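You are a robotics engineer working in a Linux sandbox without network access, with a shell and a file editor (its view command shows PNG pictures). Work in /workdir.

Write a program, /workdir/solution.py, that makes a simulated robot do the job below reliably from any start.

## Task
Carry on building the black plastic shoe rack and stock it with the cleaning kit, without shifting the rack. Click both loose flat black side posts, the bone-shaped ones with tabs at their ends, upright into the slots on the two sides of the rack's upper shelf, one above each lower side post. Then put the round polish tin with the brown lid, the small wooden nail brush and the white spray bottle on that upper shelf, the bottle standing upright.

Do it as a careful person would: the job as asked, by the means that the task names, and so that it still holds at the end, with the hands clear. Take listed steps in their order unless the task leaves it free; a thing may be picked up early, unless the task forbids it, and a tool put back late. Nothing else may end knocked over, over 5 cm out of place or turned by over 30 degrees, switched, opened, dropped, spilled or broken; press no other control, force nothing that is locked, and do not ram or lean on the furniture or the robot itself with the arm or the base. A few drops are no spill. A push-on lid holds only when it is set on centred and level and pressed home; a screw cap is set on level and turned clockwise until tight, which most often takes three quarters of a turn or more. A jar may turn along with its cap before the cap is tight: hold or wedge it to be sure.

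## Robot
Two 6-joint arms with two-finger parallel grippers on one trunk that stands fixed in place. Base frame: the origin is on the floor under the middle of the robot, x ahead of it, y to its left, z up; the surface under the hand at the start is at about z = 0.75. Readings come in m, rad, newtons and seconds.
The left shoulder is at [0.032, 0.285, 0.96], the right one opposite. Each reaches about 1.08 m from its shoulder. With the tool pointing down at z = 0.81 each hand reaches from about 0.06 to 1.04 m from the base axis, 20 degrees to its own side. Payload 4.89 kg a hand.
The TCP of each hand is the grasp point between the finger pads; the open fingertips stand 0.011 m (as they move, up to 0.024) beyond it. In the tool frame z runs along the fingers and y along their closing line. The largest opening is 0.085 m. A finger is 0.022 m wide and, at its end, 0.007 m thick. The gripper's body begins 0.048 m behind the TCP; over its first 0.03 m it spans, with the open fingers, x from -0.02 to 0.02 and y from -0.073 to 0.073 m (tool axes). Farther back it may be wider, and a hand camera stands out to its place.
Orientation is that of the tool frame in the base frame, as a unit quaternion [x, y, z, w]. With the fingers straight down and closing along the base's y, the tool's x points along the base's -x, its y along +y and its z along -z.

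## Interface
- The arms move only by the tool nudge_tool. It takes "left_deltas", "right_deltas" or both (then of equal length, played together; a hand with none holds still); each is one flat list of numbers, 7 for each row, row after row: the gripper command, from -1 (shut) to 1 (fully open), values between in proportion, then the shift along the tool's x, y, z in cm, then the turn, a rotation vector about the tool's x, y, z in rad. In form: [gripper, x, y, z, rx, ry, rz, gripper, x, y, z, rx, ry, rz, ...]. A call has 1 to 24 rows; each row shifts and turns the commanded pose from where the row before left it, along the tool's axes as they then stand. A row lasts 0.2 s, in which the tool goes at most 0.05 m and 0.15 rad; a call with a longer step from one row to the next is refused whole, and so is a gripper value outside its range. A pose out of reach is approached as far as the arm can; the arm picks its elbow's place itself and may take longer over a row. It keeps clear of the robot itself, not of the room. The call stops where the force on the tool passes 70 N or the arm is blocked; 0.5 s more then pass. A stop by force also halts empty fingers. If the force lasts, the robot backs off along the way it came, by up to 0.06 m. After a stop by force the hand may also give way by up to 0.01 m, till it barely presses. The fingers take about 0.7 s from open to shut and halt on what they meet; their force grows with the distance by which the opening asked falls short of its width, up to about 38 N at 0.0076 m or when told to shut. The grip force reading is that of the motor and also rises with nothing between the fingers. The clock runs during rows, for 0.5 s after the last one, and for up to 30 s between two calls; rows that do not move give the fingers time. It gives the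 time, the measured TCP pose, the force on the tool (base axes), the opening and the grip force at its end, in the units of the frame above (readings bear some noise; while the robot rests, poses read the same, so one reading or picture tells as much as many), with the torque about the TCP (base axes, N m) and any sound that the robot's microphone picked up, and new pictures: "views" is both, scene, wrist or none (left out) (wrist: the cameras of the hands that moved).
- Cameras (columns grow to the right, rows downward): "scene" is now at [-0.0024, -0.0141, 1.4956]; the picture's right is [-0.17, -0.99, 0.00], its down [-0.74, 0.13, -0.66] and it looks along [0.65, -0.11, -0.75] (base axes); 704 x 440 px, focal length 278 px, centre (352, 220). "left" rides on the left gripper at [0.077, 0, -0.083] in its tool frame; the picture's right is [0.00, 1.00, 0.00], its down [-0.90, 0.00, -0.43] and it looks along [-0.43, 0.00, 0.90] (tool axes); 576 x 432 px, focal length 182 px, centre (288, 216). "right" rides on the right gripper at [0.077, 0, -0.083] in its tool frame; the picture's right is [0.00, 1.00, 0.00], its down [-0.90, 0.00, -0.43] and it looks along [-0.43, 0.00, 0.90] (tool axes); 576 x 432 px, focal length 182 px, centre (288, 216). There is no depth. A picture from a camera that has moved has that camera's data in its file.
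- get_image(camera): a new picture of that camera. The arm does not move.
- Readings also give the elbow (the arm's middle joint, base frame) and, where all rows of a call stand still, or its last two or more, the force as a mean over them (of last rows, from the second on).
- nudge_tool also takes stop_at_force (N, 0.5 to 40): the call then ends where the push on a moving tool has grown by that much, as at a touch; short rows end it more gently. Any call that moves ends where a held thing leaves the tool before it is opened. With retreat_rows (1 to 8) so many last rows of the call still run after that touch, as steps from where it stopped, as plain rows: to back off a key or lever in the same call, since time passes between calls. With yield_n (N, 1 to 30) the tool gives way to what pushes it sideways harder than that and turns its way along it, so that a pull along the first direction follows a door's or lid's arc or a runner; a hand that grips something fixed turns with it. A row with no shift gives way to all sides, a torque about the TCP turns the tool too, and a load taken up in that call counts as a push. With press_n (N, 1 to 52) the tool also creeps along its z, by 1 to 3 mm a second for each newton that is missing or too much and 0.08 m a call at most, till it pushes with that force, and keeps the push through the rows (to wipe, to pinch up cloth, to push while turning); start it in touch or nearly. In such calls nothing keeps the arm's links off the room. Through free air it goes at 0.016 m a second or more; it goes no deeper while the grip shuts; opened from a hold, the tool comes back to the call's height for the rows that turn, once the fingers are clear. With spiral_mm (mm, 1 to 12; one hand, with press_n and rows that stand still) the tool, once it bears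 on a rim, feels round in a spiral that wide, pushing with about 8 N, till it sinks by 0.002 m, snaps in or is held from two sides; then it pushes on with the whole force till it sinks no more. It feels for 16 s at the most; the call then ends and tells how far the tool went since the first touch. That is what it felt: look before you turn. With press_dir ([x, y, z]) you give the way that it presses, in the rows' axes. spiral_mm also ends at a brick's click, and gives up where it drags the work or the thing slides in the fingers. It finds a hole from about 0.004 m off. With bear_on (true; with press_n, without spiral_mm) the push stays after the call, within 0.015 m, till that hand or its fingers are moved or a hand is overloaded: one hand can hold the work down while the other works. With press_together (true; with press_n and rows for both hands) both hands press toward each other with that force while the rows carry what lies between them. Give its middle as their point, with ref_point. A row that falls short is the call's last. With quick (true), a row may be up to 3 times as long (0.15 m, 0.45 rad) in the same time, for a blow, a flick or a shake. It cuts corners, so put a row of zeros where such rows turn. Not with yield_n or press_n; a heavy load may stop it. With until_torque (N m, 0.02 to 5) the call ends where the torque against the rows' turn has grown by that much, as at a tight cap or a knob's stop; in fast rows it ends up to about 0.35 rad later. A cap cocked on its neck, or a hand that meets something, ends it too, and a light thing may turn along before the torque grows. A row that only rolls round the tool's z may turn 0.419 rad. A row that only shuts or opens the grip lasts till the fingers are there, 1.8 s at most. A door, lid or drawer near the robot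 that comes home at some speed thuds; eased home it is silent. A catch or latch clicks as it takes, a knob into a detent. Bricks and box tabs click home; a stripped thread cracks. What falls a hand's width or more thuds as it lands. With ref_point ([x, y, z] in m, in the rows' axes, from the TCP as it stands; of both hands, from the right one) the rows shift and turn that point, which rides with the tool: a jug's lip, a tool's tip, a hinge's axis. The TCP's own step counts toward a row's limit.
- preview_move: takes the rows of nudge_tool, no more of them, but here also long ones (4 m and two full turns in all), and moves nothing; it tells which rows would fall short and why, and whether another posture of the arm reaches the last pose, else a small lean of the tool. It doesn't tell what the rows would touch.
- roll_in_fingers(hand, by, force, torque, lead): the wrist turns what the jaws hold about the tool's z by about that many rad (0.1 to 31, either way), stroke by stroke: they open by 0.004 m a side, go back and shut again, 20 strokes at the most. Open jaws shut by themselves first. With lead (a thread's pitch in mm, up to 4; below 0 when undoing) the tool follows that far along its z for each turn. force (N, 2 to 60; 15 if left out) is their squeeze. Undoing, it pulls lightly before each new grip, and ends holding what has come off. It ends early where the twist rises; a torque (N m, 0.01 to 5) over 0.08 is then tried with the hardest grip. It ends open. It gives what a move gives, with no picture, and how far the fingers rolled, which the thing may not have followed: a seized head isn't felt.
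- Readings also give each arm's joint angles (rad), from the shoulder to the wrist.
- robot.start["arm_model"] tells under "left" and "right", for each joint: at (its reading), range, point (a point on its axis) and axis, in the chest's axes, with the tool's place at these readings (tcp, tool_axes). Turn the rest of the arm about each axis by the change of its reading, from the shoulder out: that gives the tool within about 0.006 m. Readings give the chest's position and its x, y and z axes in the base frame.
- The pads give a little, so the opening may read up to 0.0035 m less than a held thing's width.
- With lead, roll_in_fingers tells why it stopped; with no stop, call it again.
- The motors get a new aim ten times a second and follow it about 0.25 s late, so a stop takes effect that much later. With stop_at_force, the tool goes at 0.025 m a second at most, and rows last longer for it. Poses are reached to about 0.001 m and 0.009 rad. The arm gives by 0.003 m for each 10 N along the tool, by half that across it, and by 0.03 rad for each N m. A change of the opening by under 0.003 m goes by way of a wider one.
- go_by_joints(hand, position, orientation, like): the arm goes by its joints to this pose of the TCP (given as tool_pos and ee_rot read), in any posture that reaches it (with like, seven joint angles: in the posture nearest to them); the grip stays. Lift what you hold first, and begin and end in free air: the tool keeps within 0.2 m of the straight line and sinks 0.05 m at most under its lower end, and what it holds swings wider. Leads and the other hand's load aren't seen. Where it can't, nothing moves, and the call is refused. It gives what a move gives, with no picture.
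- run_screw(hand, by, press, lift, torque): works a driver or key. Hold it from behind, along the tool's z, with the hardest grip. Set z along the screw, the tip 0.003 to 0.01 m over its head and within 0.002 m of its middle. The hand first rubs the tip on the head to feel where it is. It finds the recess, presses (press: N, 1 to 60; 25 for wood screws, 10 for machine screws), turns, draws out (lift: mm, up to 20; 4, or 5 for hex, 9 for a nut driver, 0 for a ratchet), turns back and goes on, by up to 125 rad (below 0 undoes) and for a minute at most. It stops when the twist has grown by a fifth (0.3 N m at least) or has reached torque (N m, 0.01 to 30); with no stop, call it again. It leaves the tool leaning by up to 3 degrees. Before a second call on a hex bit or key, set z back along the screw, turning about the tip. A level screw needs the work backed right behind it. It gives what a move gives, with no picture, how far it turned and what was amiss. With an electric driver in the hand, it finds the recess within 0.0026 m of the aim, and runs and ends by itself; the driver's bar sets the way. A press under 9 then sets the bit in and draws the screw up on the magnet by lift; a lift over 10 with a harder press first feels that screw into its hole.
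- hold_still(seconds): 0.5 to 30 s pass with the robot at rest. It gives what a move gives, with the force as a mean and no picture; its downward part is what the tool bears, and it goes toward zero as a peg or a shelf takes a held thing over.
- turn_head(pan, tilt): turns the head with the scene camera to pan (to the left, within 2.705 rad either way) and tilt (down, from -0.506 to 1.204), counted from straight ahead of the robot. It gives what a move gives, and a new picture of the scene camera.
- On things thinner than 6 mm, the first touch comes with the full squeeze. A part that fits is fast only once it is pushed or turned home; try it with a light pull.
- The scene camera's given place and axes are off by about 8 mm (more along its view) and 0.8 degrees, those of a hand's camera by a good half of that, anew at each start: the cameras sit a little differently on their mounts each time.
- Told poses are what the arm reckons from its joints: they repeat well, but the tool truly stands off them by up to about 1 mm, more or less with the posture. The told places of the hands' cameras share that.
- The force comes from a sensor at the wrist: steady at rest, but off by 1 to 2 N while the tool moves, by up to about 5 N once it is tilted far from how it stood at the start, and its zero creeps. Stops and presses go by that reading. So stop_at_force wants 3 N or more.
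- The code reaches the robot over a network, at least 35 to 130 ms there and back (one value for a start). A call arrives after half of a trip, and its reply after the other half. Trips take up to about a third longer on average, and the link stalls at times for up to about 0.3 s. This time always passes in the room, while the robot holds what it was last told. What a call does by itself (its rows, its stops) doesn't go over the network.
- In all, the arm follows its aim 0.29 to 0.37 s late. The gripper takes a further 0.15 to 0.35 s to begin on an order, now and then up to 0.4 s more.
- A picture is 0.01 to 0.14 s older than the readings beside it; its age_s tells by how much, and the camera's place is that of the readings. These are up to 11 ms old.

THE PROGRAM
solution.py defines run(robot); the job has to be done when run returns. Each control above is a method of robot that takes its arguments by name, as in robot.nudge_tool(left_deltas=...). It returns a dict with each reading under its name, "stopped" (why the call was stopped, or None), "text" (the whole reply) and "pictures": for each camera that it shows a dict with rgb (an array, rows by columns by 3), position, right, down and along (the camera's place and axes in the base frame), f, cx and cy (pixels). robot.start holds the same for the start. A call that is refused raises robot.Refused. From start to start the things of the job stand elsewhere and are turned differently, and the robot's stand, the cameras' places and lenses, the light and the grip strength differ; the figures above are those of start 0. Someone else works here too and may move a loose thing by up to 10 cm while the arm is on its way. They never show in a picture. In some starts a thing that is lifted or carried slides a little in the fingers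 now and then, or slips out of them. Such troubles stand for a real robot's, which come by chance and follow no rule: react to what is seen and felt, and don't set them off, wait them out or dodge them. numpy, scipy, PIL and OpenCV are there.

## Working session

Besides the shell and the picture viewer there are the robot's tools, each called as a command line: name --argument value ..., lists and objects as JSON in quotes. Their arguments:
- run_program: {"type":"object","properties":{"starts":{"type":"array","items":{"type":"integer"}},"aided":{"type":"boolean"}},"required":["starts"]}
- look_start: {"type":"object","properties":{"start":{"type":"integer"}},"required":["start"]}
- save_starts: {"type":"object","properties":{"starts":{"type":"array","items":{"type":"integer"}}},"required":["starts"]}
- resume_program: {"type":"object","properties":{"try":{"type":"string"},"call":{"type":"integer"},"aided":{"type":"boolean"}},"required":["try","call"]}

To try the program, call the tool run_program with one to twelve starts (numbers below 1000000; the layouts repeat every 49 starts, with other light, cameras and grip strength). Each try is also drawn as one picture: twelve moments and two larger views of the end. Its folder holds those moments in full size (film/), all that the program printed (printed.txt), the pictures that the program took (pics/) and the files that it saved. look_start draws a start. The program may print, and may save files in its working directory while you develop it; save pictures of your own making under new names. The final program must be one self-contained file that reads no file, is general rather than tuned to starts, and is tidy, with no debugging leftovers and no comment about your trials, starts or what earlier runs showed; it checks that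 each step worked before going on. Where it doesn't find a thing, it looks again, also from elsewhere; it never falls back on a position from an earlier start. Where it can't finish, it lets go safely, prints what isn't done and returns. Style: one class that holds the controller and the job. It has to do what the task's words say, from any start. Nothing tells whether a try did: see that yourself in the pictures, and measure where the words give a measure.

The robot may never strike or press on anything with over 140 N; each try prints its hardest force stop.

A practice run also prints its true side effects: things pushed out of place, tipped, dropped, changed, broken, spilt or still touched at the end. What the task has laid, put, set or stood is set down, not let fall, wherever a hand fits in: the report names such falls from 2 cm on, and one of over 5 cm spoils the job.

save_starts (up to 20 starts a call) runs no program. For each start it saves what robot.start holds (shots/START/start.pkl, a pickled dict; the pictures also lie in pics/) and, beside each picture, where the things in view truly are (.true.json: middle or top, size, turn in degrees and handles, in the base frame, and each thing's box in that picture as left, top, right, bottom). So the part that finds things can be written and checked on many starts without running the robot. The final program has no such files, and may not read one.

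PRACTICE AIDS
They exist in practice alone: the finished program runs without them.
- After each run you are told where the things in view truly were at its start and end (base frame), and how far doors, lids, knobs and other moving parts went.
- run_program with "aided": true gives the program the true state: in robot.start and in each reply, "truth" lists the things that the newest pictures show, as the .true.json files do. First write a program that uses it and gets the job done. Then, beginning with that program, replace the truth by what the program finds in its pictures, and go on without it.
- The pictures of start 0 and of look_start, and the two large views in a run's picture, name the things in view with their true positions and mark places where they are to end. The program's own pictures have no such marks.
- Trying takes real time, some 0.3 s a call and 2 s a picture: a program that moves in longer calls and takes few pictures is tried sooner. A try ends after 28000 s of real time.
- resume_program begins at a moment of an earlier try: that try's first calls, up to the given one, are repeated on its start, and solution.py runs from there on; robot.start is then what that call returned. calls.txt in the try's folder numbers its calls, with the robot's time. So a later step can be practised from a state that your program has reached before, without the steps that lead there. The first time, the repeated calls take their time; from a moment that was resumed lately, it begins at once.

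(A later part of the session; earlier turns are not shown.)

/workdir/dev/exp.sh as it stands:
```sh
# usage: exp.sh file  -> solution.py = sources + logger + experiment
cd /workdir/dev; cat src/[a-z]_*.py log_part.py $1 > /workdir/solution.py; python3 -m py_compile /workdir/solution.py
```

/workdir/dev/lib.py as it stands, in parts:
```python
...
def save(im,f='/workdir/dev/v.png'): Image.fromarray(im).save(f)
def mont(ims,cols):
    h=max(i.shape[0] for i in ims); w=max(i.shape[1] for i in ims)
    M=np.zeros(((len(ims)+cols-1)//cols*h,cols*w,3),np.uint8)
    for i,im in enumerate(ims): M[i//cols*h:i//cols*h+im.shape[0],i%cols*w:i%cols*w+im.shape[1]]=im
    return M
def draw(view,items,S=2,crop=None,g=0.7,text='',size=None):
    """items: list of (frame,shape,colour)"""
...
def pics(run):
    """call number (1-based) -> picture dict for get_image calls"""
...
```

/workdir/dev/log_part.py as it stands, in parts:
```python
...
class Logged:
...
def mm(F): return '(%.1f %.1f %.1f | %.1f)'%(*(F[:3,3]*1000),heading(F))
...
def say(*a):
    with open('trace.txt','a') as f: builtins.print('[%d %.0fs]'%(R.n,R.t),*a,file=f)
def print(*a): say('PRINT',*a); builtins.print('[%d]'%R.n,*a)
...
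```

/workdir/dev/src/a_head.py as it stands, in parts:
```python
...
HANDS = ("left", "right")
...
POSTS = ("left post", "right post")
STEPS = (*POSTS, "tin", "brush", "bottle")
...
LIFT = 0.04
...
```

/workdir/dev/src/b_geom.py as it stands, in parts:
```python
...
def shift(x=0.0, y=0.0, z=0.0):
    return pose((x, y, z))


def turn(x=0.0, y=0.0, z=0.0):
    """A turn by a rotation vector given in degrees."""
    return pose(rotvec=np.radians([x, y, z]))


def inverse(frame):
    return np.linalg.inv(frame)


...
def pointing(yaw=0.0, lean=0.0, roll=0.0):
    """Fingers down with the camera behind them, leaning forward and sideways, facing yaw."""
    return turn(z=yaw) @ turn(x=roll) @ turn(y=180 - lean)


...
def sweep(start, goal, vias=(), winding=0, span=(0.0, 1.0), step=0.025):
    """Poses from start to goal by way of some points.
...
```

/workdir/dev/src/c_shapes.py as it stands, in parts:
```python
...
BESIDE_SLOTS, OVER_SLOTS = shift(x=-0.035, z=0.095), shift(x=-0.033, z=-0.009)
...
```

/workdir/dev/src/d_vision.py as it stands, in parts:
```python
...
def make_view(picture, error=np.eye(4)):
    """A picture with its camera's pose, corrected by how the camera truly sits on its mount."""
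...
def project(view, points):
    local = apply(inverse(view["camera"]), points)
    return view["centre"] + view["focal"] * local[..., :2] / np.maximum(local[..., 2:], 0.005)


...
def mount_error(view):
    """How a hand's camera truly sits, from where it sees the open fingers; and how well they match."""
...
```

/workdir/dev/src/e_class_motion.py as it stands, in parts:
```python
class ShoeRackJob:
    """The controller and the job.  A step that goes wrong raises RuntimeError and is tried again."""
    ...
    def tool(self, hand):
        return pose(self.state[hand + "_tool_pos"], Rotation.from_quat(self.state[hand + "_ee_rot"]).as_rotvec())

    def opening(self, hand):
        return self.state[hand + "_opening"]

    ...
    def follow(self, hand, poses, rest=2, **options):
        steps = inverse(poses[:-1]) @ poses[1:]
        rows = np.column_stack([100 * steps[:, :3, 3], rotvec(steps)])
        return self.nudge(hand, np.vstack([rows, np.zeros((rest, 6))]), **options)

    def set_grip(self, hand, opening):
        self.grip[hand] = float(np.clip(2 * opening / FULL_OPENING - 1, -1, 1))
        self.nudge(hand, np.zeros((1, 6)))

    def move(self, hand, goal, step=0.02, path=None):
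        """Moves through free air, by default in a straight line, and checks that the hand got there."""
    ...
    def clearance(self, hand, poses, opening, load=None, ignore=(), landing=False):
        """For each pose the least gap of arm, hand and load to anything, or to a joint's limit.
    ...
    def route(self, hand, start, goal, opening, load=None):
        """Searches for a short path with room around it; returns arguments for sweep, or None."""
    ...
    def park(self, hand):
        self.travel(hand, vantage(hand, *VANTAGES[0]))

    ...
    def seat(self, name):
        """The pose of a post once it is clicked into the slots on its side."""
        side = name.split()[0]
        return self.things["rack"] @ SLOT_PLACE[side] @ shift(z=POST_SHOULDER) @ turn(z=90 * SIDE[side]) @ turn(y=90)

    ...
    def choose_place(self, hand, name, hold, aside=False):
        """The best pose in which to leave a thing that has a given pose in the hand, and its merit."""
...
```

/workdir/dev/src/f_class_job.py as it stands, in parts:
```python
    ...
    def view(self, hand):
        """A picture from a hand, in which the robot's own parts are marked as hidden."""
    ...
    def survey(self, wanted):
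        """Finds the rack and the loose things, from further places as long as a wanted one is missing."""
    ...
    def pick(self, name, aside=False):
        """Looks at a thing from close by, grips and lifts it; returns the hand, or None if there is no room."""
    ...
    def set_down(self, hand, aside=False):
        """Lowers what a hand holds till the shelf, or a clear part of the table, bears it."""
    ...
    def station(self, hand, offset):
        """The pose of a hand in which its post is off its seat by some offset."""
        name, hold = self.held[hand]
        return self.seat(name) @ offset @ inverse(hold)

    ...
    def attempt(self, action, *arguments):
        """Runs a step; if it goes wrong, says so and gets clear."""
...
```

resume_program --try "016_start48" --call 82

```text
start 48: the program ran to its end; ended at 208 s after 3 calls; force stops 0; side effects: none; picture: runs/017_start48/film.png
truly, at the start (base frame, m): middle rack shelf middle [0.792, -0.127, 0.906], turned -88.0 degrees; brown shoe polish tin middle [0.62, 0.32, 0.76], turned -90.0 degrees; middle rack shelf top [0.792, -0.127, 0.915], turned -88.0 degrees; nail brush middle [0.971, 0.282, 0.767], turned -80.0 degrees; shoe cleaner spray bottle middle [0.523, -0.202, 0.872], turned 2.0 degrees; spray trigger middle [0.497, -0.203, 0.948], turned to -0.0 degrees (shut 0.0, open 20.0)
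truly, at the end (base frame, m): middle rack shelf middle [0.792, -0.127, 0.906], turned -88.0 degrees; brown shoe polish tin middle [0.718, -0.172, 0.925], turned -148.0 degrees; middle rack shelf top [0.792, -0.127, 0.915], turned -88.0 degrees; nail brush middle [0.971, 0.283, 0.767], turned -79.0 degrees; shoe cleaner spray bottle middle [0.523, -0.202, 0.872], turned 2.0 degrees; lower corner post middle [0.896, -0.021, 0.832], turned -88.0 degrees; spray trigger middle [0.497, -0.203, 0.948], turned to -0.0 degrees (shut 0.0, open 20.0); lower side post middle [0.734, -0.008, 0.832], turned -88.0 degrees; loose side post middle [0.734, -0.008, 0.98], turned -88.0 degrees; wrapped flower bouquet middle [0.883, 0.545, 0.661], turned -90.0 degrees; loose side post middle [0.741, -0.25, 0.98], turned -88.0 degrees; brown polish lid middle [0.718, -0.172, 0.934], turned -148.0 degrees; red rose posy middle [0.73, 0.566, 0.548], turned -90.0 degrees; bottom rack shelf middle [0.792, -0.127, 0.758], turned -88.0 degrees
truly, parts that move: spray trigger turns from 0 (shut) to 20 (open) degrees: -0 at the start, -0 to -0 on the way, -0 at the end
[0] [0.9638 0.2828 0.8101] [-0.3, -0.5, 0.2]
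[1] [0.894  0.2825 0.7915] [-0.4, -0.3, -0.8] None
```

```bash
cd /workdir/dev; cat > x2.py <<'E'
def run(robot):
    global R
    R=Logged(robot); j=ShoeRackJob(R); h='left'
    j.table=np.array([[.29,-.795],[.99,.405]])
    j.things={'rack':shift(.792,-.127,.915)@turn(z=1.66),'tin':shift(.718,-.172,.915),'brush':shift(.958,.143,.75)@turn(z=3),'bottle':shift(.53,-.2,.75)}
    for p in POSTS: j.things[p]=j.seat(p)
    j.look_closely=lambda *a: j.view(a[0])
    j.set_down(j.pick('brush')); j.park('left')
    j.view('left'); j.view('right')
E
sh exp.sh x2.py
```

```text
(no output)
```

resume_program --try "016_start48" --call 114

```text
start 48: the program crashed; ended at 304 s after 6 calls; force stops 0; side effects: nail brush tipped; nail brush was dropped, not set down; picture: runs/018_start48/film.png
truly, at the start (base frame, m): middle rack shelf middle [0.792, -0.127, 0.906], turned -88.0 degrees; brown shoe polish tin middle [0.62, 0.32, 0.76], turned -90.0 degrees; middle rack shelf top [0.792, -0.127, 0.915], turned -88.0 degrees; nail brush middle [0.971, 0.282, 0.767], turned -80.0 degrees; shoe cleaner spray bottle middle [0.523, -0.202, 0.872], turned 2.0 degrees; spray trigger middle [0.497, -0.203, 0.948], turned to -0.0 degrees (shut 0.0, open 20.0)
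truly, at the end (base frame, m): middle rack shelf middle [0.792, -0.127, 0.906], turned -88.0 degrees; brown shoe polish tin middle [0.718, -0.172, 0.925], turned -148.0 degrees; middle rack shelf top [0.792, -0.127, 0.915], turned -88.0 degrees; nail brush middle [0.649, 0.042, 0.768], turned 6.0 degrees; shoe cleaner spray bottle middle [0.523, -0.202, 0.872], turned 2.0 degrees; lower corner post middle [0.896, -0.021, 0.832], turned -88.0 degrees; lower side post middle [0.734, -0.008, 0.832], turned -88.0 degrees; spray trigger middle [0.497, -0.203, 0.948], turned to -0.0 degrees (shut 0.0, open 20.0); bottom rack shelf middle [0.792, -0.127, 0.758], turned -88.0 degrees; loose side post middle [0.734, -0.008, 0.98], turned -88.0 degrees; loose side post middle [0.742, -0.25, 0.98], turned -88.0 degrees; lower corner post middle [0.903, -0.227, 0.832], turned -88.0 degrees; brown polish lid middle [0.718, -0.172, 0.934], turned -148.0 degrees; wrapped flower bouquet middle [0.883, 0.545, 0.661], turned -90.0 degrees
truly, parts that move: spray trigger turns from 0 (shut) to 20 (open) degrees: -0 at the start, -0 to -0 on the way, -0 at the end
Traceback (most recent call last):
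  File "solution.py", line 1145, in run
    j.set_down(j.pick('brush')); j.park('left')
               ~~~~~~^^^^^^^^^
  File "solution.py", line 904, in pick
    raise RuntimeError(f"the {name} is not in the fingers")
RuntimeError: the brush is not in the fingers
```

```bash
cd /workdir; cat runs/018_start48/trace.txt; cat runs/018_start48/calls.txt | tail -12 | cut -c1-200; ls runs
```

```text
[0 0s] grasp brush ('left', 12, 0)
[5 302s] feel False [-0.6, 0.1, 0.7] 
109 276.6 s nudge_tool
110 278.2 s nudge_tool
111 281.7 s nudge_tool
112 281.8 s get_image
113 282.0 s get_image
114 290.3 s nudge_tool
115 295.6 s nudge_tool
116 295.8 s get_image
117 297.5 s nudge_tool
118 299.0 s nudge_tool
119 302.0 s nudge_tool
120 303.9 s nudge_tool
004_start0
005_start0
006_start0
007_start0
008_start0
009_start0
010_start0
011_start0
011_start8
012_start1
012_start11
012_start13
012_start15
012_start17
012_start21
012_start23
012_start3
012_start41
012_start45
013_start0
014_start1
014_start10
014_start13
014_start17
014_start3
014_start48
015_start11
015_start12
015_start13
015_start14
015_start2
015_start4
015_start48
015_start5
015_start6
015_start7
015_start8
015_start9
016_start11
016_start48
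017_start48
018_start48
```

View /workdir/runs/018_start48/film.png

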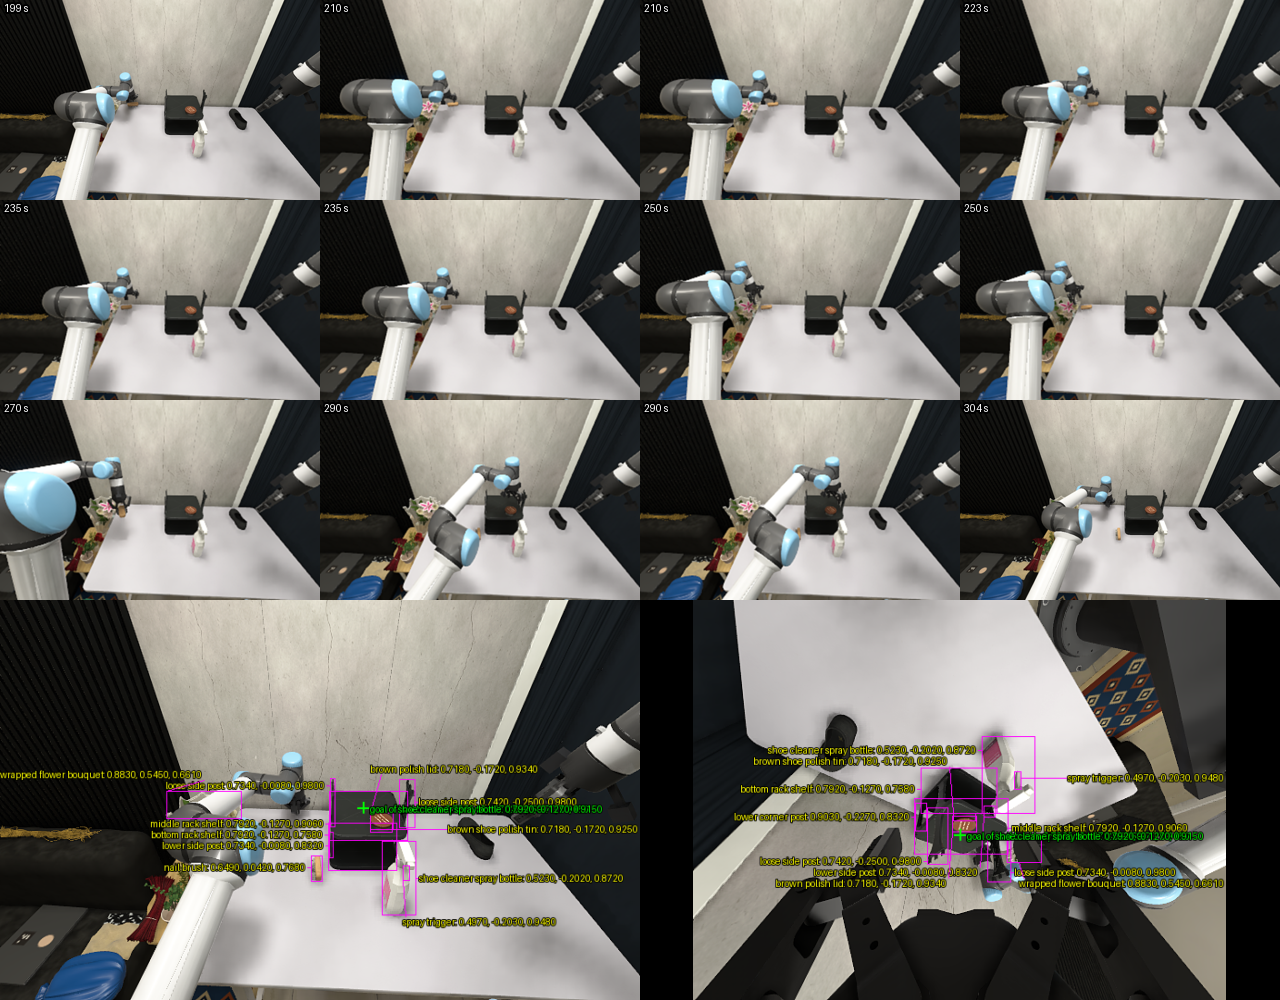

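```bash
cd /workdir/dev; cat > x3.py <<'E'
def run(robot):
    global R
    R=Logged(robot); j=ShoeRackJob(R); rng=np.random.default_rng(int(abs(robot.start['left_tool_pos'][0]*1e4+robot.start['right_tool_pos'][1]*1e5)))
    try:
        j.survey(['rack',*STEPS]); first=dict(j.things)
        for name in ('tin','brush','left post','right post','bottle'):
            try:
                h=j.pick(name)
                if not h: continue
                hold=j.held[h][1]
                goal=j.station(h,BESIDE_SLOTS) if 'post' in name else shift(z=LIFT)@j.choose_place(h,name,hold)[0]@inverse(hold)
                P=sweep(j.tool(h),goal,step=0.025,**j.route(h,j.tool(h),goal,j.opening(h),j.held[h]))
                j.follow(h,P[:max(2,int(len(P)*rng.uniform(0.15,0.85)))],rest=0)
                F=j.tool(h)@hold; j.held.pop(h); j.set_grip(h,0.085); say('DROP',name,mm(F),'tilt %.0f'%np.degrees(np.arccos(F[2,2])))
                j.move(h,j.tool(h)@shift(z=-0.03)); j.park(h)
            except Exception as e: print(name,e); j.held.clear(); j.attempt(j.recover); j.attempt(j.park,'left'); j.attempt(j.park,'right')
        T={}
        for h in HANDS:
            for t in R.get_image(camera=h).get('truth') or []:
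                if 'centre' in t: T.setdefault(t['name'],[]).append(t)
        seen=[]
        for n,ts in T.items():
            if not any(k in n for k in ('loose side','polish tin','nail brush','spray bottle')): continue
            for t in ts:
                c=np.array(t['centre'])
                if any(np.linalg.norm(c-s)<0.005 for s in seen): continue
                seen.append(c); print(n,c,t.get('size'))
        if any(c[2]>0.85 and c[2]<0.9 for c in seen): j.things['bottle']=shift(*[c for c in seen if 0.85<c[2]<0.9][0][:2],.75)
        for c in seen:
            if not (0.7<c[2]<0.85 or 0.9<c[2]<0.96): continue
            h='left' if c[1]>-0.15 else 'right'
            for k in range(6):
                g=shift(c[0],c[1],c[2]+0.04)@pointing(rng.uniform(-90,90),rng.choice([0,12,24]))@shift(z=-0.08)
                if j.clearance(h,g[None],0.085)[0]>0.02:
                    j.attempt(j.park,HANDS[h=='left']); j.attempt(j.travel,h,g); j.view(h); say('CLOSE',c.tolist()); break
    finally:
        pickle.dump((R.log,{k:v for k,v in robot.start.items() if k!='pictures'}),open('log.pkl','wb'))
E
sh exp.sh x3.py; python3 - <<'E'
import json,glob
f=sorted(glob.glob('/workdir/shots/0/*right*.true.json')+glob.glob('/workdir/shots/0/*/*right*.true.json'))[0]
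for t in json.load(open(f))[:30] if isinstance(json.load(open(f)),list) else [json.load(open(f))]: print(str(t)[:260])
E
```

```text
{'time_s': 0.0, 'things': [{'name': 'middle rack shelf', 'centre': [0.842, -0.127, 0.906], 'size': [0.252, 0.262, 0.017], 'yaw': -88.0, 'tilt': 0, 'foot_top_z': [0.898, 0.915], 'box': [291, 244, 378, 314]}, {'name': 'brown shoe polish tin', 'centre': [0.67, 0.
```

run_program --starts '[0,1,2,4,5,6,7,8,9,10]' --aided true

```text
start 0: the program ran to its end; ended at 170 s after 74 calls; force stops 0; side effects: spray tipped; nail brush tipped; polish brown was dropped, not set down; spray was dropped, not set down; nail brush was dropped, not set down; post left was dropped, not set down; picture: runs/019_start0/film.png
truly, at the start (base frame, m): middle rack shelf middle [0.842, -0.127, 0.906], turned -88.0 degrees; brown shoe polish tin middle [0.67, 0.32, 0.76], turned -90.0 degrees; middle rack shelf top [0.842, -0.127, 0.915], turned -88.0 degrees; nail brush middle [0.958, 0.113, 0.767], turned -87.0 degrees; shoe cleaner spray bottle middle [0.496, -0.115, 0.872], turned 30.0 degrees; spray trigger middle [0.473, -0.129, 0.948], turned to -0.0 degrees (shut 0.0, open 20.0); loose side post middle [0.489, 0.193, 0.754], turned -80.0 degrees
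truly, at the end (base frame, m): middle rack shelf middle [0.841, -0.127, 0.906], turned -88.0 degrees; brown shoe polish tin middle [0.707, 0.132, 0.76], turned -117.0 degrees; middle rack shelf top [0.841, -0.127, 0.915], turned -88.0 degrees; nail brush middle [0.932, 0.104, 0.767], turned -146.0 degrees; shoe cleaner spray bottle middle [0.486, -0.126, 0.775], turned 91.0 degrees; loose side post middle [0.562, -0.36, 0.754], turned 169.0 degrees; spray trigger middle [0.411, -0.154, 0.775], turned to -0.0 degrees (shut 0.0, open 20.0); lower side post middle [0.791, -0.25, 0.832], turned -88.0 degrees; bottom rack shelf middle [0.841, -0.127, 0.758], turned -88.0 degrees; flat shoe middle [0.89, -0.582, 0.782], turned 0.0 degrees; lower corner post middle [0.952, -0.227, 0.832], turned -88.0 degrees; lower side post middle [0.784, -0.008, 0.832], turned -88.0 degrees
truly, parts that move: spray trigger turns from 0 (shut) to 20 (open) degrees: -0 at the start, -0 to -0 on the way, -0 at the end
[65] brown shoe polish tin [0.707 0.132 0.76 ] [0.072, 0.072, 0.02]
[65] nail brush [0.932 0.104 0.767] [0.095, 0.036, 0.034]
[65] shoe cleaner spray bottle [ 0.486 -0.126  0.775] [0.099, 0.05, 0.245]
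[65] loose side post [ 0.562 -0.36   0.754] [0.008, 0.077, 0.159]

start 1: the program ran to its end; ended at 168 s after 74 calls; force stops 0; side effects: spray tipped; polish brown was dropped, not set down; spray was dropped, not set down; post right was dropped, not set down; shoe cleaner spray bottle was let fall 22 cm into its place; picture: runs/019_start1/film.png
truly, at the start (base frame, m): middle rack shelf middle [0.842, -0.077, 0.906], turned -88.0 degrees; brown shoe polish tin middle [0.67, 0.37, 0.76], turned -90.0 degrees; middle rack shelf top [0.842, -0.077, 0.915], turned -88.0 degrees; nail brush middle [0.93, 0.25, 0.767], turned -147.0 degrees; shoe cleaner spray bottle middle [0.483, 0.018, 0.872], turned 45.0 degrees; spray trigger middle [0.464, -0.001, 0.948], turned to -0.0 degrees (shut 0.0, open 20.0); lower side post middle [0.791, -0.2, 0.832], turned -88.0 degrees
truly, at the end (base frame, m): middle rack shelf middle [0.842, -0.077, 0.906], turned -88.0 degrees; brown shoe polish tin middle [0.785, 0.164, 0.76], turned -85.0 degrees; middle rack shelf top [0.842, -0.077, 0.915], turned -88.0 degrees; nail brush middle [0.926, 0.25, 0.767], turned -133.0 degrees; shoe cleaner spray bottle middle [0.613, 0.195, 0.799], turned -111.0 degrees; loose side post middle [0.603, -0.364, 0.754], turned -67.0 degrees; lower side post middle [0.791, -0.2, 0.832], turned -88.0 degrees; flat shoe middle [0.89, -0.532, 0.782], turned 0.0 degrees; bottom rack shelf middle [0.841, -0.077, 0.758], turned -88.0 degrees; lower corner post middle [0.953, -0.177, 0.832], turned -88.0 degrees; spray trigger middle [0.644, 0.264, 0.826], turned to -0.0 degrees (shut 0.0, open 20.0); lower side post middle [0.784, 0.042, 0.832], turned -88.0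 degrees
truly, parts that move: spray trigger turns from 0 (shut) to 20 (open) degrees: -0 at the start, -0 to -0 on the way, -0 at the end
[64] brown shoe polish tin [0.785 0.164 0.76 ] [0.072, 0.072, 0.02]
[64] nail brush [0.926 0.25  0.767] [0.095, 0.036, 0.034]
[64] shoe cleaner spray bottle [0.613 0.195 0.799] [0.099, 0.05, 0.245]
[64] loose side post [ 0.603 -0.364  0.754] [0.008, 0.077, 0.159]

start 2: the program ran to its end; ended at 170 s after 74 calls; force stops 0; side effects: nail brush was dropped, not set down; spray was dropped, not set down; polish brown was dropped, not set down; post right was dropped, not set down; post left was dropped, not set down; brown shoe polish tin was let fall 18 cm into its place; picture: runs/019_start2/film.png
truly, at the start (base frame, m): middle rack shelf middle [0.842, -0.077, 0.906], turned -88.0 degrees; brown shoe polish tin middle [0.67, 0.37, 0.76], turned -90.0 degrees; middle rack shelf top [0.842, -0.077, 0.915], turned -88.0 degrees; nail brush middle [0.806, 0.195, 0.767], turned 144.0 degrees; shoe cleaner spray bottle middle [0.571, -0.092, 0.872], turned 27.0 degrees; spray trigger middle [0.548, -0.104, 0.948], turned to -0.0 degrees (shut 0.0, open 20.0)
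truly, at the end (base frame, m): middle rack shelf middle [0.842, -0.077, 0.906], turned -88.0 degrees; brown shoe polish tin middle [0.7, 0.256, 0.76], turned -83.0 degrees; middle rack shelf top [0.842, -0.077, 0.915], turned -88.0 degrees; nail brush middle [0.8, 0.175, 0.767], turned 161.0 degrees; shoe cleaner spray bottle middle [0.596, -0.098, 0.872], turned 24.0 degrees; loose side post middle [0.516, -0.332, 0.754], turned 171.0 degrees; spray trigger middle [0.572, -0.108, 0.948], turned to -0.0 degrees (shut 0.0, open 20.0); lower side post middle [0.791, -0.2, 0.832], turned -88.0 degrees; bottom rack shelf middle [0.841, -0.077, 0.758], turned -88.0 degrees; flat shoe middle [0.89, -0.532, 0.782], turned 0.0 degrees
truly, parts that move: spray trigger turns from 0 (shut) to 20 (open) degrees: -0 at the start, -0 to -0 on the way, -0 at the end
[67] brown shoe polish tin [0.7   0.256 0.76 ] [0.072, 0.072, 0.02]
[67] nail brush [0.8   0.175 0.767] [0.095, 0.036, 0.034]
[67] shoe cleaner spray bottle [ 0.596 -0.098  0.872] [0.099, 0.05, 0.245]
[67] loose side post [ 0.516 -0.332  0.754] [0.008, 0.077, 0.159]

start 4: the program ran to its end; ended at 161 s after 71 calls; force stops 0; side effects: spray was dropped, not set down; nail brush was dropped, not set down; brown shoe polish tin was let fall 4 cm into its place; nail brush was let fall 22 cm into its place; shoe cleaner spray bottle was let fall 16 cm into its place; picture: runs/019_start4/film.png
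truly, at the start (base frame, m): middle rack shelf middle [0.842, -0.127, 0.906], turned -88.0 degrees; brown shoe polish tin middle [0.67, 0.32, 0.76], turned -90.0 degrees; middle rack shelf top [0.842, -0.127, 0.915], turned -88.0 degrees; nail brush middle [0.842, 0.313, 0.767], turned 33.0 degrees; shoe cleaner spray bottle middle [0.58, -0.182, 0.872], turned -37.0 degrees; spray trigger middle [0.559, -0.166, 0.948], turned to -0.0 degrees (shut 0.0, open 20.0)
truly, at the end (base frame, m): middle rack shelf middle [0.841, -0.127, 0.906], turned -88.0 degrees; brown shoe polish tin middle [0.741, -0.044, 0.925], turned -150.0 degrees; middle rack shelf top [0.841, -0.127, 0.915], turned -88.0 degrees; nail brush middle [0.859, 0.22, 0.767], turned -47.0 degrees; shoe cleaner spray bottle middle [0.602, -0.184, 0.872], turned -22.0 degrees; loose side post middle [0.514, -0.355, 0.754], turned -25.0 degrees; spray trigger middle [0.577, -0.174, 0.948], turned to -0.0 degrees (shut 0.0, open 20.0); lower side post middle [0.791, -0.25, 0.832], turned -88.0 degrees; brown polish lid middle [0.741, -0.044, 0.934], turned -150.0 degrees; bottom rack shelf middle [0.841, -0.127, 0.758], turned -88.0 degrees
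truly, parts that move: spray trigger turns from 0 (shut) to 20 (open) degrees: -0 at the start, -0 to -0 on the way, -0 at the end
[64] brown shoe polish tin [ 0.741 -0.044  0.925] [0.072, 0.072, 0.02]
[64] nail brush [0.859 0.22  0.767] [0.095, 0.036, 0.034]
[64] shoe cleaner spray bottle [ 0.602 -0.184  0.872] [0.099, 0.05, 0.245]
[64] loose side post [ 0.514 -0.355  0.754] [0.008, 0.077, 0.159]

start 5: the program ran to its end; ended at 167 s after 71 calls; force stops 0; side effects: spray was dropped, not set down; nail brush was dropped, not set down; polish brown was dropped, not set down; post right was dropped, not set down; post left was dropped, not set down; brown shoe polish tin was let fall 19 cm into its place; picture: runs/019_start5/film.png
truly, at the start (base frame, m): middle rack shelf middle [0.792, -0.077, 0.906], turned -88.0 degrees; brown shoe polish tin middle [0.62, 0.37, 0.76], turned -90.0 degrees; middle rack shelf top [0.792, -0.077, 0.915], turned -88.0 degrees; nail brush middle [0.721, 0.361, 0.767], turned -67.0 degrees; shoe cleaner spray bottle middle [0.56, -0.1, 0.872], turned -74.0 degrees; spray trigger middle [0.552, -0.075, 0.948], turned to -0.0 degrees (shut 0.0, open 20.0)
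truly, at the end (base frame, m): middle rack shelf middle [0.792, -0.077, 0.906], turned -88.0 degrees; brown shoe polish tin middle [0.659, 0.17, 0.76], turned -58.0 degrees; middle rack shelf top [0.792, -0.077, 0.915], turned -88.0 degrees; nail brush middle [0.765, 0.121, 0.767], turned -95.0 degrees; shoe cleaner spray bottle middle [0.569, -0.103, 0.872], turned -65.0 degrees; loose side post middle [0.465, -0.312, 0.754], turned 163.0 degrees; spray trigger middle [0.558, -0.079, 0.948], turned to -0.0 degrees (shut 0.0, open 20.0); lower side post middle [0.741, -0.2, 0.832], turned -88.0 degrees; bottom rack shelf middle [0.791, -0.077, 0.758], turned -88.0 degrees; lower side post middle [0.734, 0.042, 0.832], turned -88.0 degrees; flat shoe middle [0.84, -0.532, 0.782], turned 0.0 degrees
truly, parts that move: spray trigger turns from 0 (shut) to 20 (open) degrees: -0 at the start, -0 to -0 on the way, -0 at the end
[64] brown shoe polish tin [0.659 0.17  0.76 ] [0.072, 0.072, 0.02]
[64] nail brush [0.765 0.121 0.767] [0.095, 0.036, 0.034]
[64] shoe cleaner spray bottle [ 0.569 -0.103  0.872] [0.099, 0.05, 0.245]
[64] loose side post [ 0.465 -0.312  0.754] [0.008, 0.077, 0.159]

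start 6: the program ran to its end; ended at 163 s after 70 calls; force stops 0; side effects: spray tipped; polish brown was dropped, not set down; spray was dropped, not set down; post left was dropped, not set down; post right was dropped, not set down; brown shoe polish tin was let fall 6 cm into its place; picture: runs/019_start6/film.png
truly, at the start (base frame, m): middle rack shelf middle [0.842, -0.077, 0.906], turned -88.0 degrees; brown shoe polish tin middle [0.67, 0.37, 0.76], turned -90.0 degrees; middle rack shelf top [0.842, -0.077, 0.915], turned -88.0 degrees; nail brush middle [0.745, 0.254, 0.767], turned -9.0 degrees; shoe cleaner spray bottle middle [0.541, -0.009, 0.872], turned 76.0 degrees; spray trigger middle [0.535, -0.035, 0.948], turned to -0.0 degrees (shut 0.0, open 20.0)
truly, at the end (base frame, m): middle rack shelf middle [0.843, -0.077, 0.906], turned -88.0 degrees; brown shoe polish tin middle [0.774, -0.029, 0.925], turned -86.0 degrees; middle rack shelf top [0.843, -0.077, 0.915], turned -88.0 degrees; nail brush middle [0.673, 0.237, 0.767], turned -7.0 degrees; shoe cleaner spray bottle middle [0.435, -0.171, 0.775], turned -65.0 degrees; spray trigger middle [0.355, -0.179, 0.775], turned to -0.0 degrees (shut 0.0, open 20.0); loose side post middle [0.642, -0.307, 0.754], turned 129.0 degrees; lower side post middle [0.793, -0.2, 0.832], turned -88.0 degrees; brown polish lid middle [0.774, -0.029, 0.934], turned -86.0 degrees; lower side post middle [0.785, 0.042, 0.832], turned -88.0 degrees; loose side post middle [0.516, 0.214, 0.754], turned 47.0 degrees; bottom rack shelf middle [0.843, -0.077, 0.758], turned -88.0 degrees
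truly, parts that move: spray trigger turns from 0 (shut) to 20 (open) degrees: -0 at the start, -0 to -0 on the way, -0 at the end
[21] brush the brush is not in the fingers
[63] brown shoe polish tin [ 0.774 -0.029  0.925] [0.072, 0.072, 0.02]
[63] nail brush [0.673 0.237 0.767] [0.095, 0.036, 0.034]
[63] shoe cleaner spray bottle [ 0.435 -0.171  0.775] [0.099, 0.05, 0.245]

start 7: the program ran to its end; ended at 172 s after 75 calls; force stops 0; side effects: spray tipped; nail brush tipped; nail brush was dropped, not set down; polish brown was dropped, not set down; spray was dropped, not set down; post left was dropped, not set down; picture: runs/019_start7/film.png
truly, at the start (base frame, m): middle rack shelf middle [0.892, -0.077, 0.906], turned -88.0 degrees; brown shoe polish tin middle [0.72, 0.37, 0.76], turned -90.0 degrees; middle rack shelf top [0.892, -0.077, 0.915], turned -88.0 degrees; nail brush middle [0.719, 0.201, 0.767], turned -41.0 degrees; shoe cleaner spray bottle middle [0.566, -0.101, 0.872], turned -97.0 degrees; spray trigger middle [0.569, -0.075, 0.948], turned to -0.0 degrees (shut 0.0, open 20.0)
truly, at the end (base frame, m): middle rack shelf middle [0.893, -0.077, 0.906], turned -88.0 degrees; brown shoe polish tin middle [0.727, 0.338, 0.76], turned -56.0 degrees; middle rack shelf top [0.893, -0.077, 0.915], turned -88.0 degrees; nail brush middle [0.698, 0.062, 0.767], turned -130.0 degrees; shoe cleaner spray bottle middle [0.566, -0.085, 0.775], turned -93.0 degrees; spray trigger middle [0.491, -0.054, 0.775], turned to -0.0 degrees (shut 0.0, open 20.0); loose side post middle [0.636, -0.293, 0.754], turned 59.0 degrees; lower side post middle [0.835, 0.042, 0.832], turned -88.0 degrees; lower side post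 middle [0.843, -0.2, 0.832], turned -88.0 degrees; loose side post middle [0.691, 0.168, 0.754], turned 7.0 degrees; bottom rack shelf middle [0.893, -0.077, 0.758], turned -88.0 degrees
truly, parts that move: spray trigger turns from 0 (shut) to 20 (open) degrees: -0 at the start, -0 to -0 on the way, -0 at the end
[69] brown shoe polish tin [0.727 0.338 0.76 ] [0.072, 0.072, 0.02]
[69] nail brush [0.698 0.062 0.767] [0.095, 0.036, 0.034]
[69] shoe cleaner spray bottle [ 0.566 -0.085  0.775] [0.099, 0.05, 0.245]

start 8: the program ran to its end; ended at 154 s after 70 calls; force stops 0; side effects: spray was dropped, not set down; polish brown was dropped, not set down; nail brush was dropped, not set down; post left was dropped, not set down; post right was dropped, not set down; brown shoe polish tin was let fall 8 cm into its place; picture: runs/019_start8/film.png
truly, at the start (base frame, m): middle rack shelf middle [0.792, -0.077, 0.906], turned -88.0 degrees; brown shoe polish tin middle [0.62, 0.37, 0.76], turned -90.0 degrees; middle rack shelf top [0.792, -0.077, 0.915], turned -88.0 degrees; nail brush middle [0.656, 0.201, 0.767], turned 87.0 degrees; shoe cleaner spray bottle middle [0.521, -0.062, 0.872], turned -110.0 degrees; spray trigger middle [0.53, -0.037, 0.948], turned to -0.0 degrees (shut 0.0, open 20.0); lower side post middle [0.741, -0.2, 0.832], turned -88.0 degrees
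truly, at the end (base frame, m): middle rack shelf middle [0.791, -0.077, 0.906], turned -88.0 degrees; brown shoe polish tin middle [0.628, 0.348, 0.76], turned -102.0 degrees; middle rack shelf top [0.791, -0.077, 0.915], turned -88.0 degrees; nail brush middle [0.884, 0.24, 0.767], turned 30.0 degrees; shoe cleaner spray bottle middle [0.544, -0.069, 0.872], turned -121.0 degrees; loose side post middle [0.538, -0.314, 0.754], turned 85.0 degrees; lower side post middle [0.741, -0.2, 0.832], turned -88.0 degrees; spray trigger middle [0.557, -0.046, 0.948], turned to -0.0 degrees (shut 0.0, open 20.0); bottom rack shelf middle [0.791, -0.077, 0.758], turned -88.0 degrees; lower side post middle [0.734, 0.042, 0.832], turned -88.0 degrees; flat shoe middle [0.84, -0.532, 0.782], turned 0.0 degrees; lower corner post middle [0.902, -0.177, 0.832], turned -88.0 degrees; brown polish lid middle [0.628, 0.348, 0.769], turned -102.0 degrees
truly, parts that move: spray trigger turns from 0 (shut) to 20 (open) degrees: -0 at the start, -0 to -0 on the way, -0 at the end
[63] brown shoe polish tin [0.628 0.348 0.76 ] [0.072, 0.072, 0.02]
[63] nail brush [0.884 0.24  0.767] [0.095, 0.036, 0.034]
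[63] shoe cleaner spray bottle [ 0.544 -0.069  0.872] [0.099, 0.05, 0.245]
[63] loose side post [ 0.538 -0.314  0.754] [0.008, 0.077, 0.159]

start 9: the program ran to its end; ended at 161 s after 69 calls; force stops 0; side effects: polish brown tipped; polish brown was dropped, not set down; spray was dropped, not set down; polish brown/cap was dropped, not set down; nail brush was dropped, not set down; post left was dropped, not set down; picture: runs/019_start9/film.png
truly, at the start (base frame, m): middle rack shelf middle [0.842, -0.027, 0.906], turned -88.0 degrees; brown shoe polish tin middle [0.67, 0.42, 0.76], turned -90.0 degrees; middle rack shelf top [0.842, -0.027, 0.915], turned -88.0 degrees; nail brush middle [1.007, 0.365, 0.767], turned 175.0 degrees; shoe cleaner spray bottle middle [0.426, 0.114, 0.872], turned -140.0 degrees; spray trigger middle [0.446, 0.131, 0.948], turned to -0.0 degrees (shut 0.0, open 20.0); loose side post middle [0.489, 0.293, 0.754], turned -80.0 degrees; brown polish lid middle [0.67, 0.42, 0.769], turned -90.0 degrees; lower side post middle [0.784, 0.092, 0.832], turned -88.0 degrees
truly, at the end (base frame, m): middle rack shelf middle [0.842, -0.027, 0.906], turned -88.0 degrees; brown shoe polish tin middle [0.707, 0.148, 0.763], turned 119.0 degrees; middle rack shelf top [0.842, -0.027, 0.915], turned -88.0 degrees; nail brush middle [0.917, 0.29, 0.767], turned -169.0 degrees; shoe cleaner spray bottle middle [0.486, 0.099, 0.872], turned -144.0 degrees; lower corner post middle [0.946, 0.079, 0.832], turned -88.0 degrees; lower side post middle [0.784, 0.092, 0.832], turned -88.0 degrees; brown polish lid middle [0.707, 0.148, 0.754], turned 119.0 degrees; loose side post middle [0.671, 0.091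, 0.77], turned 69.0 degrees; bottom rack shelf middle [0.842, -0.027, 0.758], turned -88.0 degrees; lower corner post middle [0.953, -0.127, 0.832], turned -88.0 degrees; wrapped flower bouquet middle [0.933, 0.645, 0.661], turned -90.0 degrees
truly, parts that move: spray trigger turns from 0 (shut) to 20 (open) degrees: -0 at the start, -0 to -0 on the way, -0 at the end
[65] brown shoe polish tin [0.707 0.148 0.763] [0.072, 0.072, 0.02]
[65] nail brush [0.917 0.29  0.767] [0.095, 0.036, 0.034]
[65] shoe cleaner spray bottle [0.486 0.099 0.872] [0.099, 0.05, 0.245]

start 10: the program ran to its end; ended at 166 s after 72 calls; force stops 0; side effects: polish brown was dropped, not set down; spray was dropped, not set down; brown shoe polish tin was let fall 21 cm into its place; shoe cleaner spray bottle was let fall 7 cm into its place; picture: runs/019_start10/film.png
truly, at the start (base frame, m): middle rack shelf middle [0.842, -0.077, 0.906], turned -88.0 degrees; brown shoe polish tin middle [0.67, 0.37, 0.76], turned -90.0 degrees; middle rack shelf top [0.842, -0.077, 0.915], turned -88.0 degrees; nail brush middle [0.804, 0.121, 0.767], turned -94.0 degrees; shoe cleaner spray bottle middle [0.371, -0.001, 0.872], turned -70.0 degrees; spray trigger middle [0.362, 0.024, 0.948], turned to -0.0 degrees (shut 0.0, open 20.0)
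truly, at the end (base frame, m): middle rack shelf middle [0.841, -0.077, 0.906], turned -88.0 degrees; brown shoe polish tin middle [0.687, 0.144, 0.76], turned -90.0 degrees; middle rack shelf top [0.841, -0.077, 0.915], turned -88.0 degrees; nail brush middle [0.882, 0.138, 0.767], turned -93.0 degrees; shoe cleaner spray bottle middle [0.814, -0.081, 1.037], turned -1.0 degrees; loose side post middle [0.501, -0.316, 0.754], turned 2.0 degrees; lower side post middle [0.791, -0.2, 0.832], turned -88.0 degrees; bottom rack shelf middle [0.841, -0.077, 0.758], turned -88.0 degrees; spray trigger middle [0.788, -0.081, 1.113], turned to -0.0 degrees (shut 0.0, open 20.0)
truly, parts that move: spray trigger turns from 0 (shut) to 20 (open) degrees: -0 at the start, -0 to -0 on the way, -0 at the end
[21] brush the brush is not in the fingers
[65] brown shoe polish tin [0.687 0.144 0.76 ] [0.072, 0.072, 0.02]
[65] nail brush [0.882 0.138 0.767] [0.095, 0.036, 0.034]
[65] shoe cleaner spray bottle [ 0.814 -0.081  1.037] [0.099, 0.05, 0.245]
[65] loose side post [ 0.501 -0.316  0.754] [0.008, 0.077, 0.159]
```

```bash
cd /workdir/dev; cat > t30.py <<'E'
from lib import *
import re,ast
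D=[]
for run in sorted(glob.glob('/workdir/runs/019_start*')):
    log,P=pics(run); tr=open(run+'/trace.txt').read().split('\n')
    M={h:mount_error(make_view(P[n]))[0] for h,n in zip(HANDS,(3,4))}
    T={}
    last=[n for n in P if n>58]
    for n in last:
        for t in log[n-1][2].get('truth') or []:
            if 'centre' in t and any(k in t['name'] for k in ('loose side','polish tin','nail brush','spray bottle','shelf')): T[(t['name'],tuple(np.round(t['centre'],2)))]=t
    close={int(l[1:].split()[0]):ast.literal_eval(l.split('CLOSE ')[1]) for l in tr if 'CLOSE' in l}
    park=[n for n in last if n not in close][-2:]
    strip=lambda p:{k:v for k,v in p.items() if k!='rgb'}
    D.append(dict(run=run,mount=M,truth=list(T.values()),close=[(strip(P[n]),c) for n,c in close.items()],park=[strip(P[n]) for n in park]))
    print(run[-8:],[(t['name'][-5:],t['tilt']) for t in T.values() if 'shelf' not in t['name']],[l.split('DROP ')[1].split('|')[0][-6:]+l[-8:] for l in tr if 'DROP' in l])
pickle.dump(D,open('drops.pkl','wb'))
def vw(d,p):
    return make_view(dict(p,rgb=np.array(Image.open(p['file']).convert('RGB'))),d['mount'][p['hand']])
ims=[]
for d in D:
    for p,c in d['close']:
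        t=min(d['truth'],key=lambda t:np.linalg.norm(np.array(t['centre'])-c))
        if t['tilt']>10:
            v=vw(d,p); u=project(v,c).astype(int); r=200 if 'bottle' in t['name'] else 100
            ims.append(draw(v,[],crop=[u[0]-r,u[1]-r,u[0]+r,u[1]+r],size=380,text='%s %s %s'%(d['run'][-7:],t['name'][-6:],t['tilt']),g=1))
save(mont(ims,5))
E
python3 t30.py
```

```text
9_start0 [('h tin', 0), ('brush', 77), ('ottle', 90), (' post', 90), (' post', 100)] ['980.1 ) tilt 0', '828.4 ) tilt 0', '008.9  tilt 62', '874.1  tilt 21', '966.0 ) tilt 0']
9_start1 [('h tin', 0), ('brush', 0), ('ottle', 90), (' post', 90), (' post', 90)] ['963.4 ) tilt 0', '913.2 ) tilt 0', '850.7  tilt 12', '981.2  tilt 59', '909.8 ) tilt 1']
_start10 [('h tin', 0), ('brush', 0), ('ottle', 0), (' post', 90), (' post', 90)] ['956.5 ) tilt 0', '019.1  tilt 71', '845.4  tilt 10', '988.2 ) tilt 0']
9_start2 [('h tin', 0), ('brush', 0), ('ottle', 0), (' post', 90), (' post', 90)] ['939.4 ) tilt 0', '859.1 ) tilt 0', '021.5  tilt 68', '894.9  tilt 17', '929.1 ) tilt 0']
9_start4 [('h tin', 0), ('brush', 0), ('ottle', 0), (' post', 90), (' post', 90)] ['978.5 ) tilt 0', '970.7 ) tilt 0', '868.6  tilt 16', '975.2  tilt 35', '913.1 ) tilt 0']
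9_start5 [('h tin', 0), ('brush', 0), ('ottle', 0), (' post', 90), (' post', 90)] ['979.3 ) tilt 0', '970.6 ) tilt 1', '948.6  tilt 43', '931.9  tilt 26', '856.0 ) tilt 0']
9_start6 [('h tin', 0), ('brush', 0), ('ottle', 90), (' post', 90), (' post', 90)] ['975.1 ) tilt 0', '945.2  tilt 28', '002.3  tilt 59', '963.1 ) tilt 0']
9_start7 [('h tin', 0), ('brush', 180), ('ottle', 90), (' post', 90), (' post', 90)] ['911.3 ) tilt 0', '955.0 ) tilt 0', '004.2  tilt 61', '006.2  tilt 72', '964.5 ) tilt 0']
9_start8 [('h tin', 0), ('brush', 0), ('ottle', 0), (' post', 90), (' post', 90)] ['858.6 ) tilt 0', '971.2 ) tilt 0', '988.7  tilt 34', '881.1  tilt 23', '913.5 ) tilt 0']
9_start9 [('h tin', 180), ('brush', 0), ('ottle', 0), (' post', 102), (' post', 90)] ['963.9 ) tilt 0', '849.4 ) tilt 0', '021.6  tilt 68', '914.3  tilt 34', '917.9 ) tilt 1']
```

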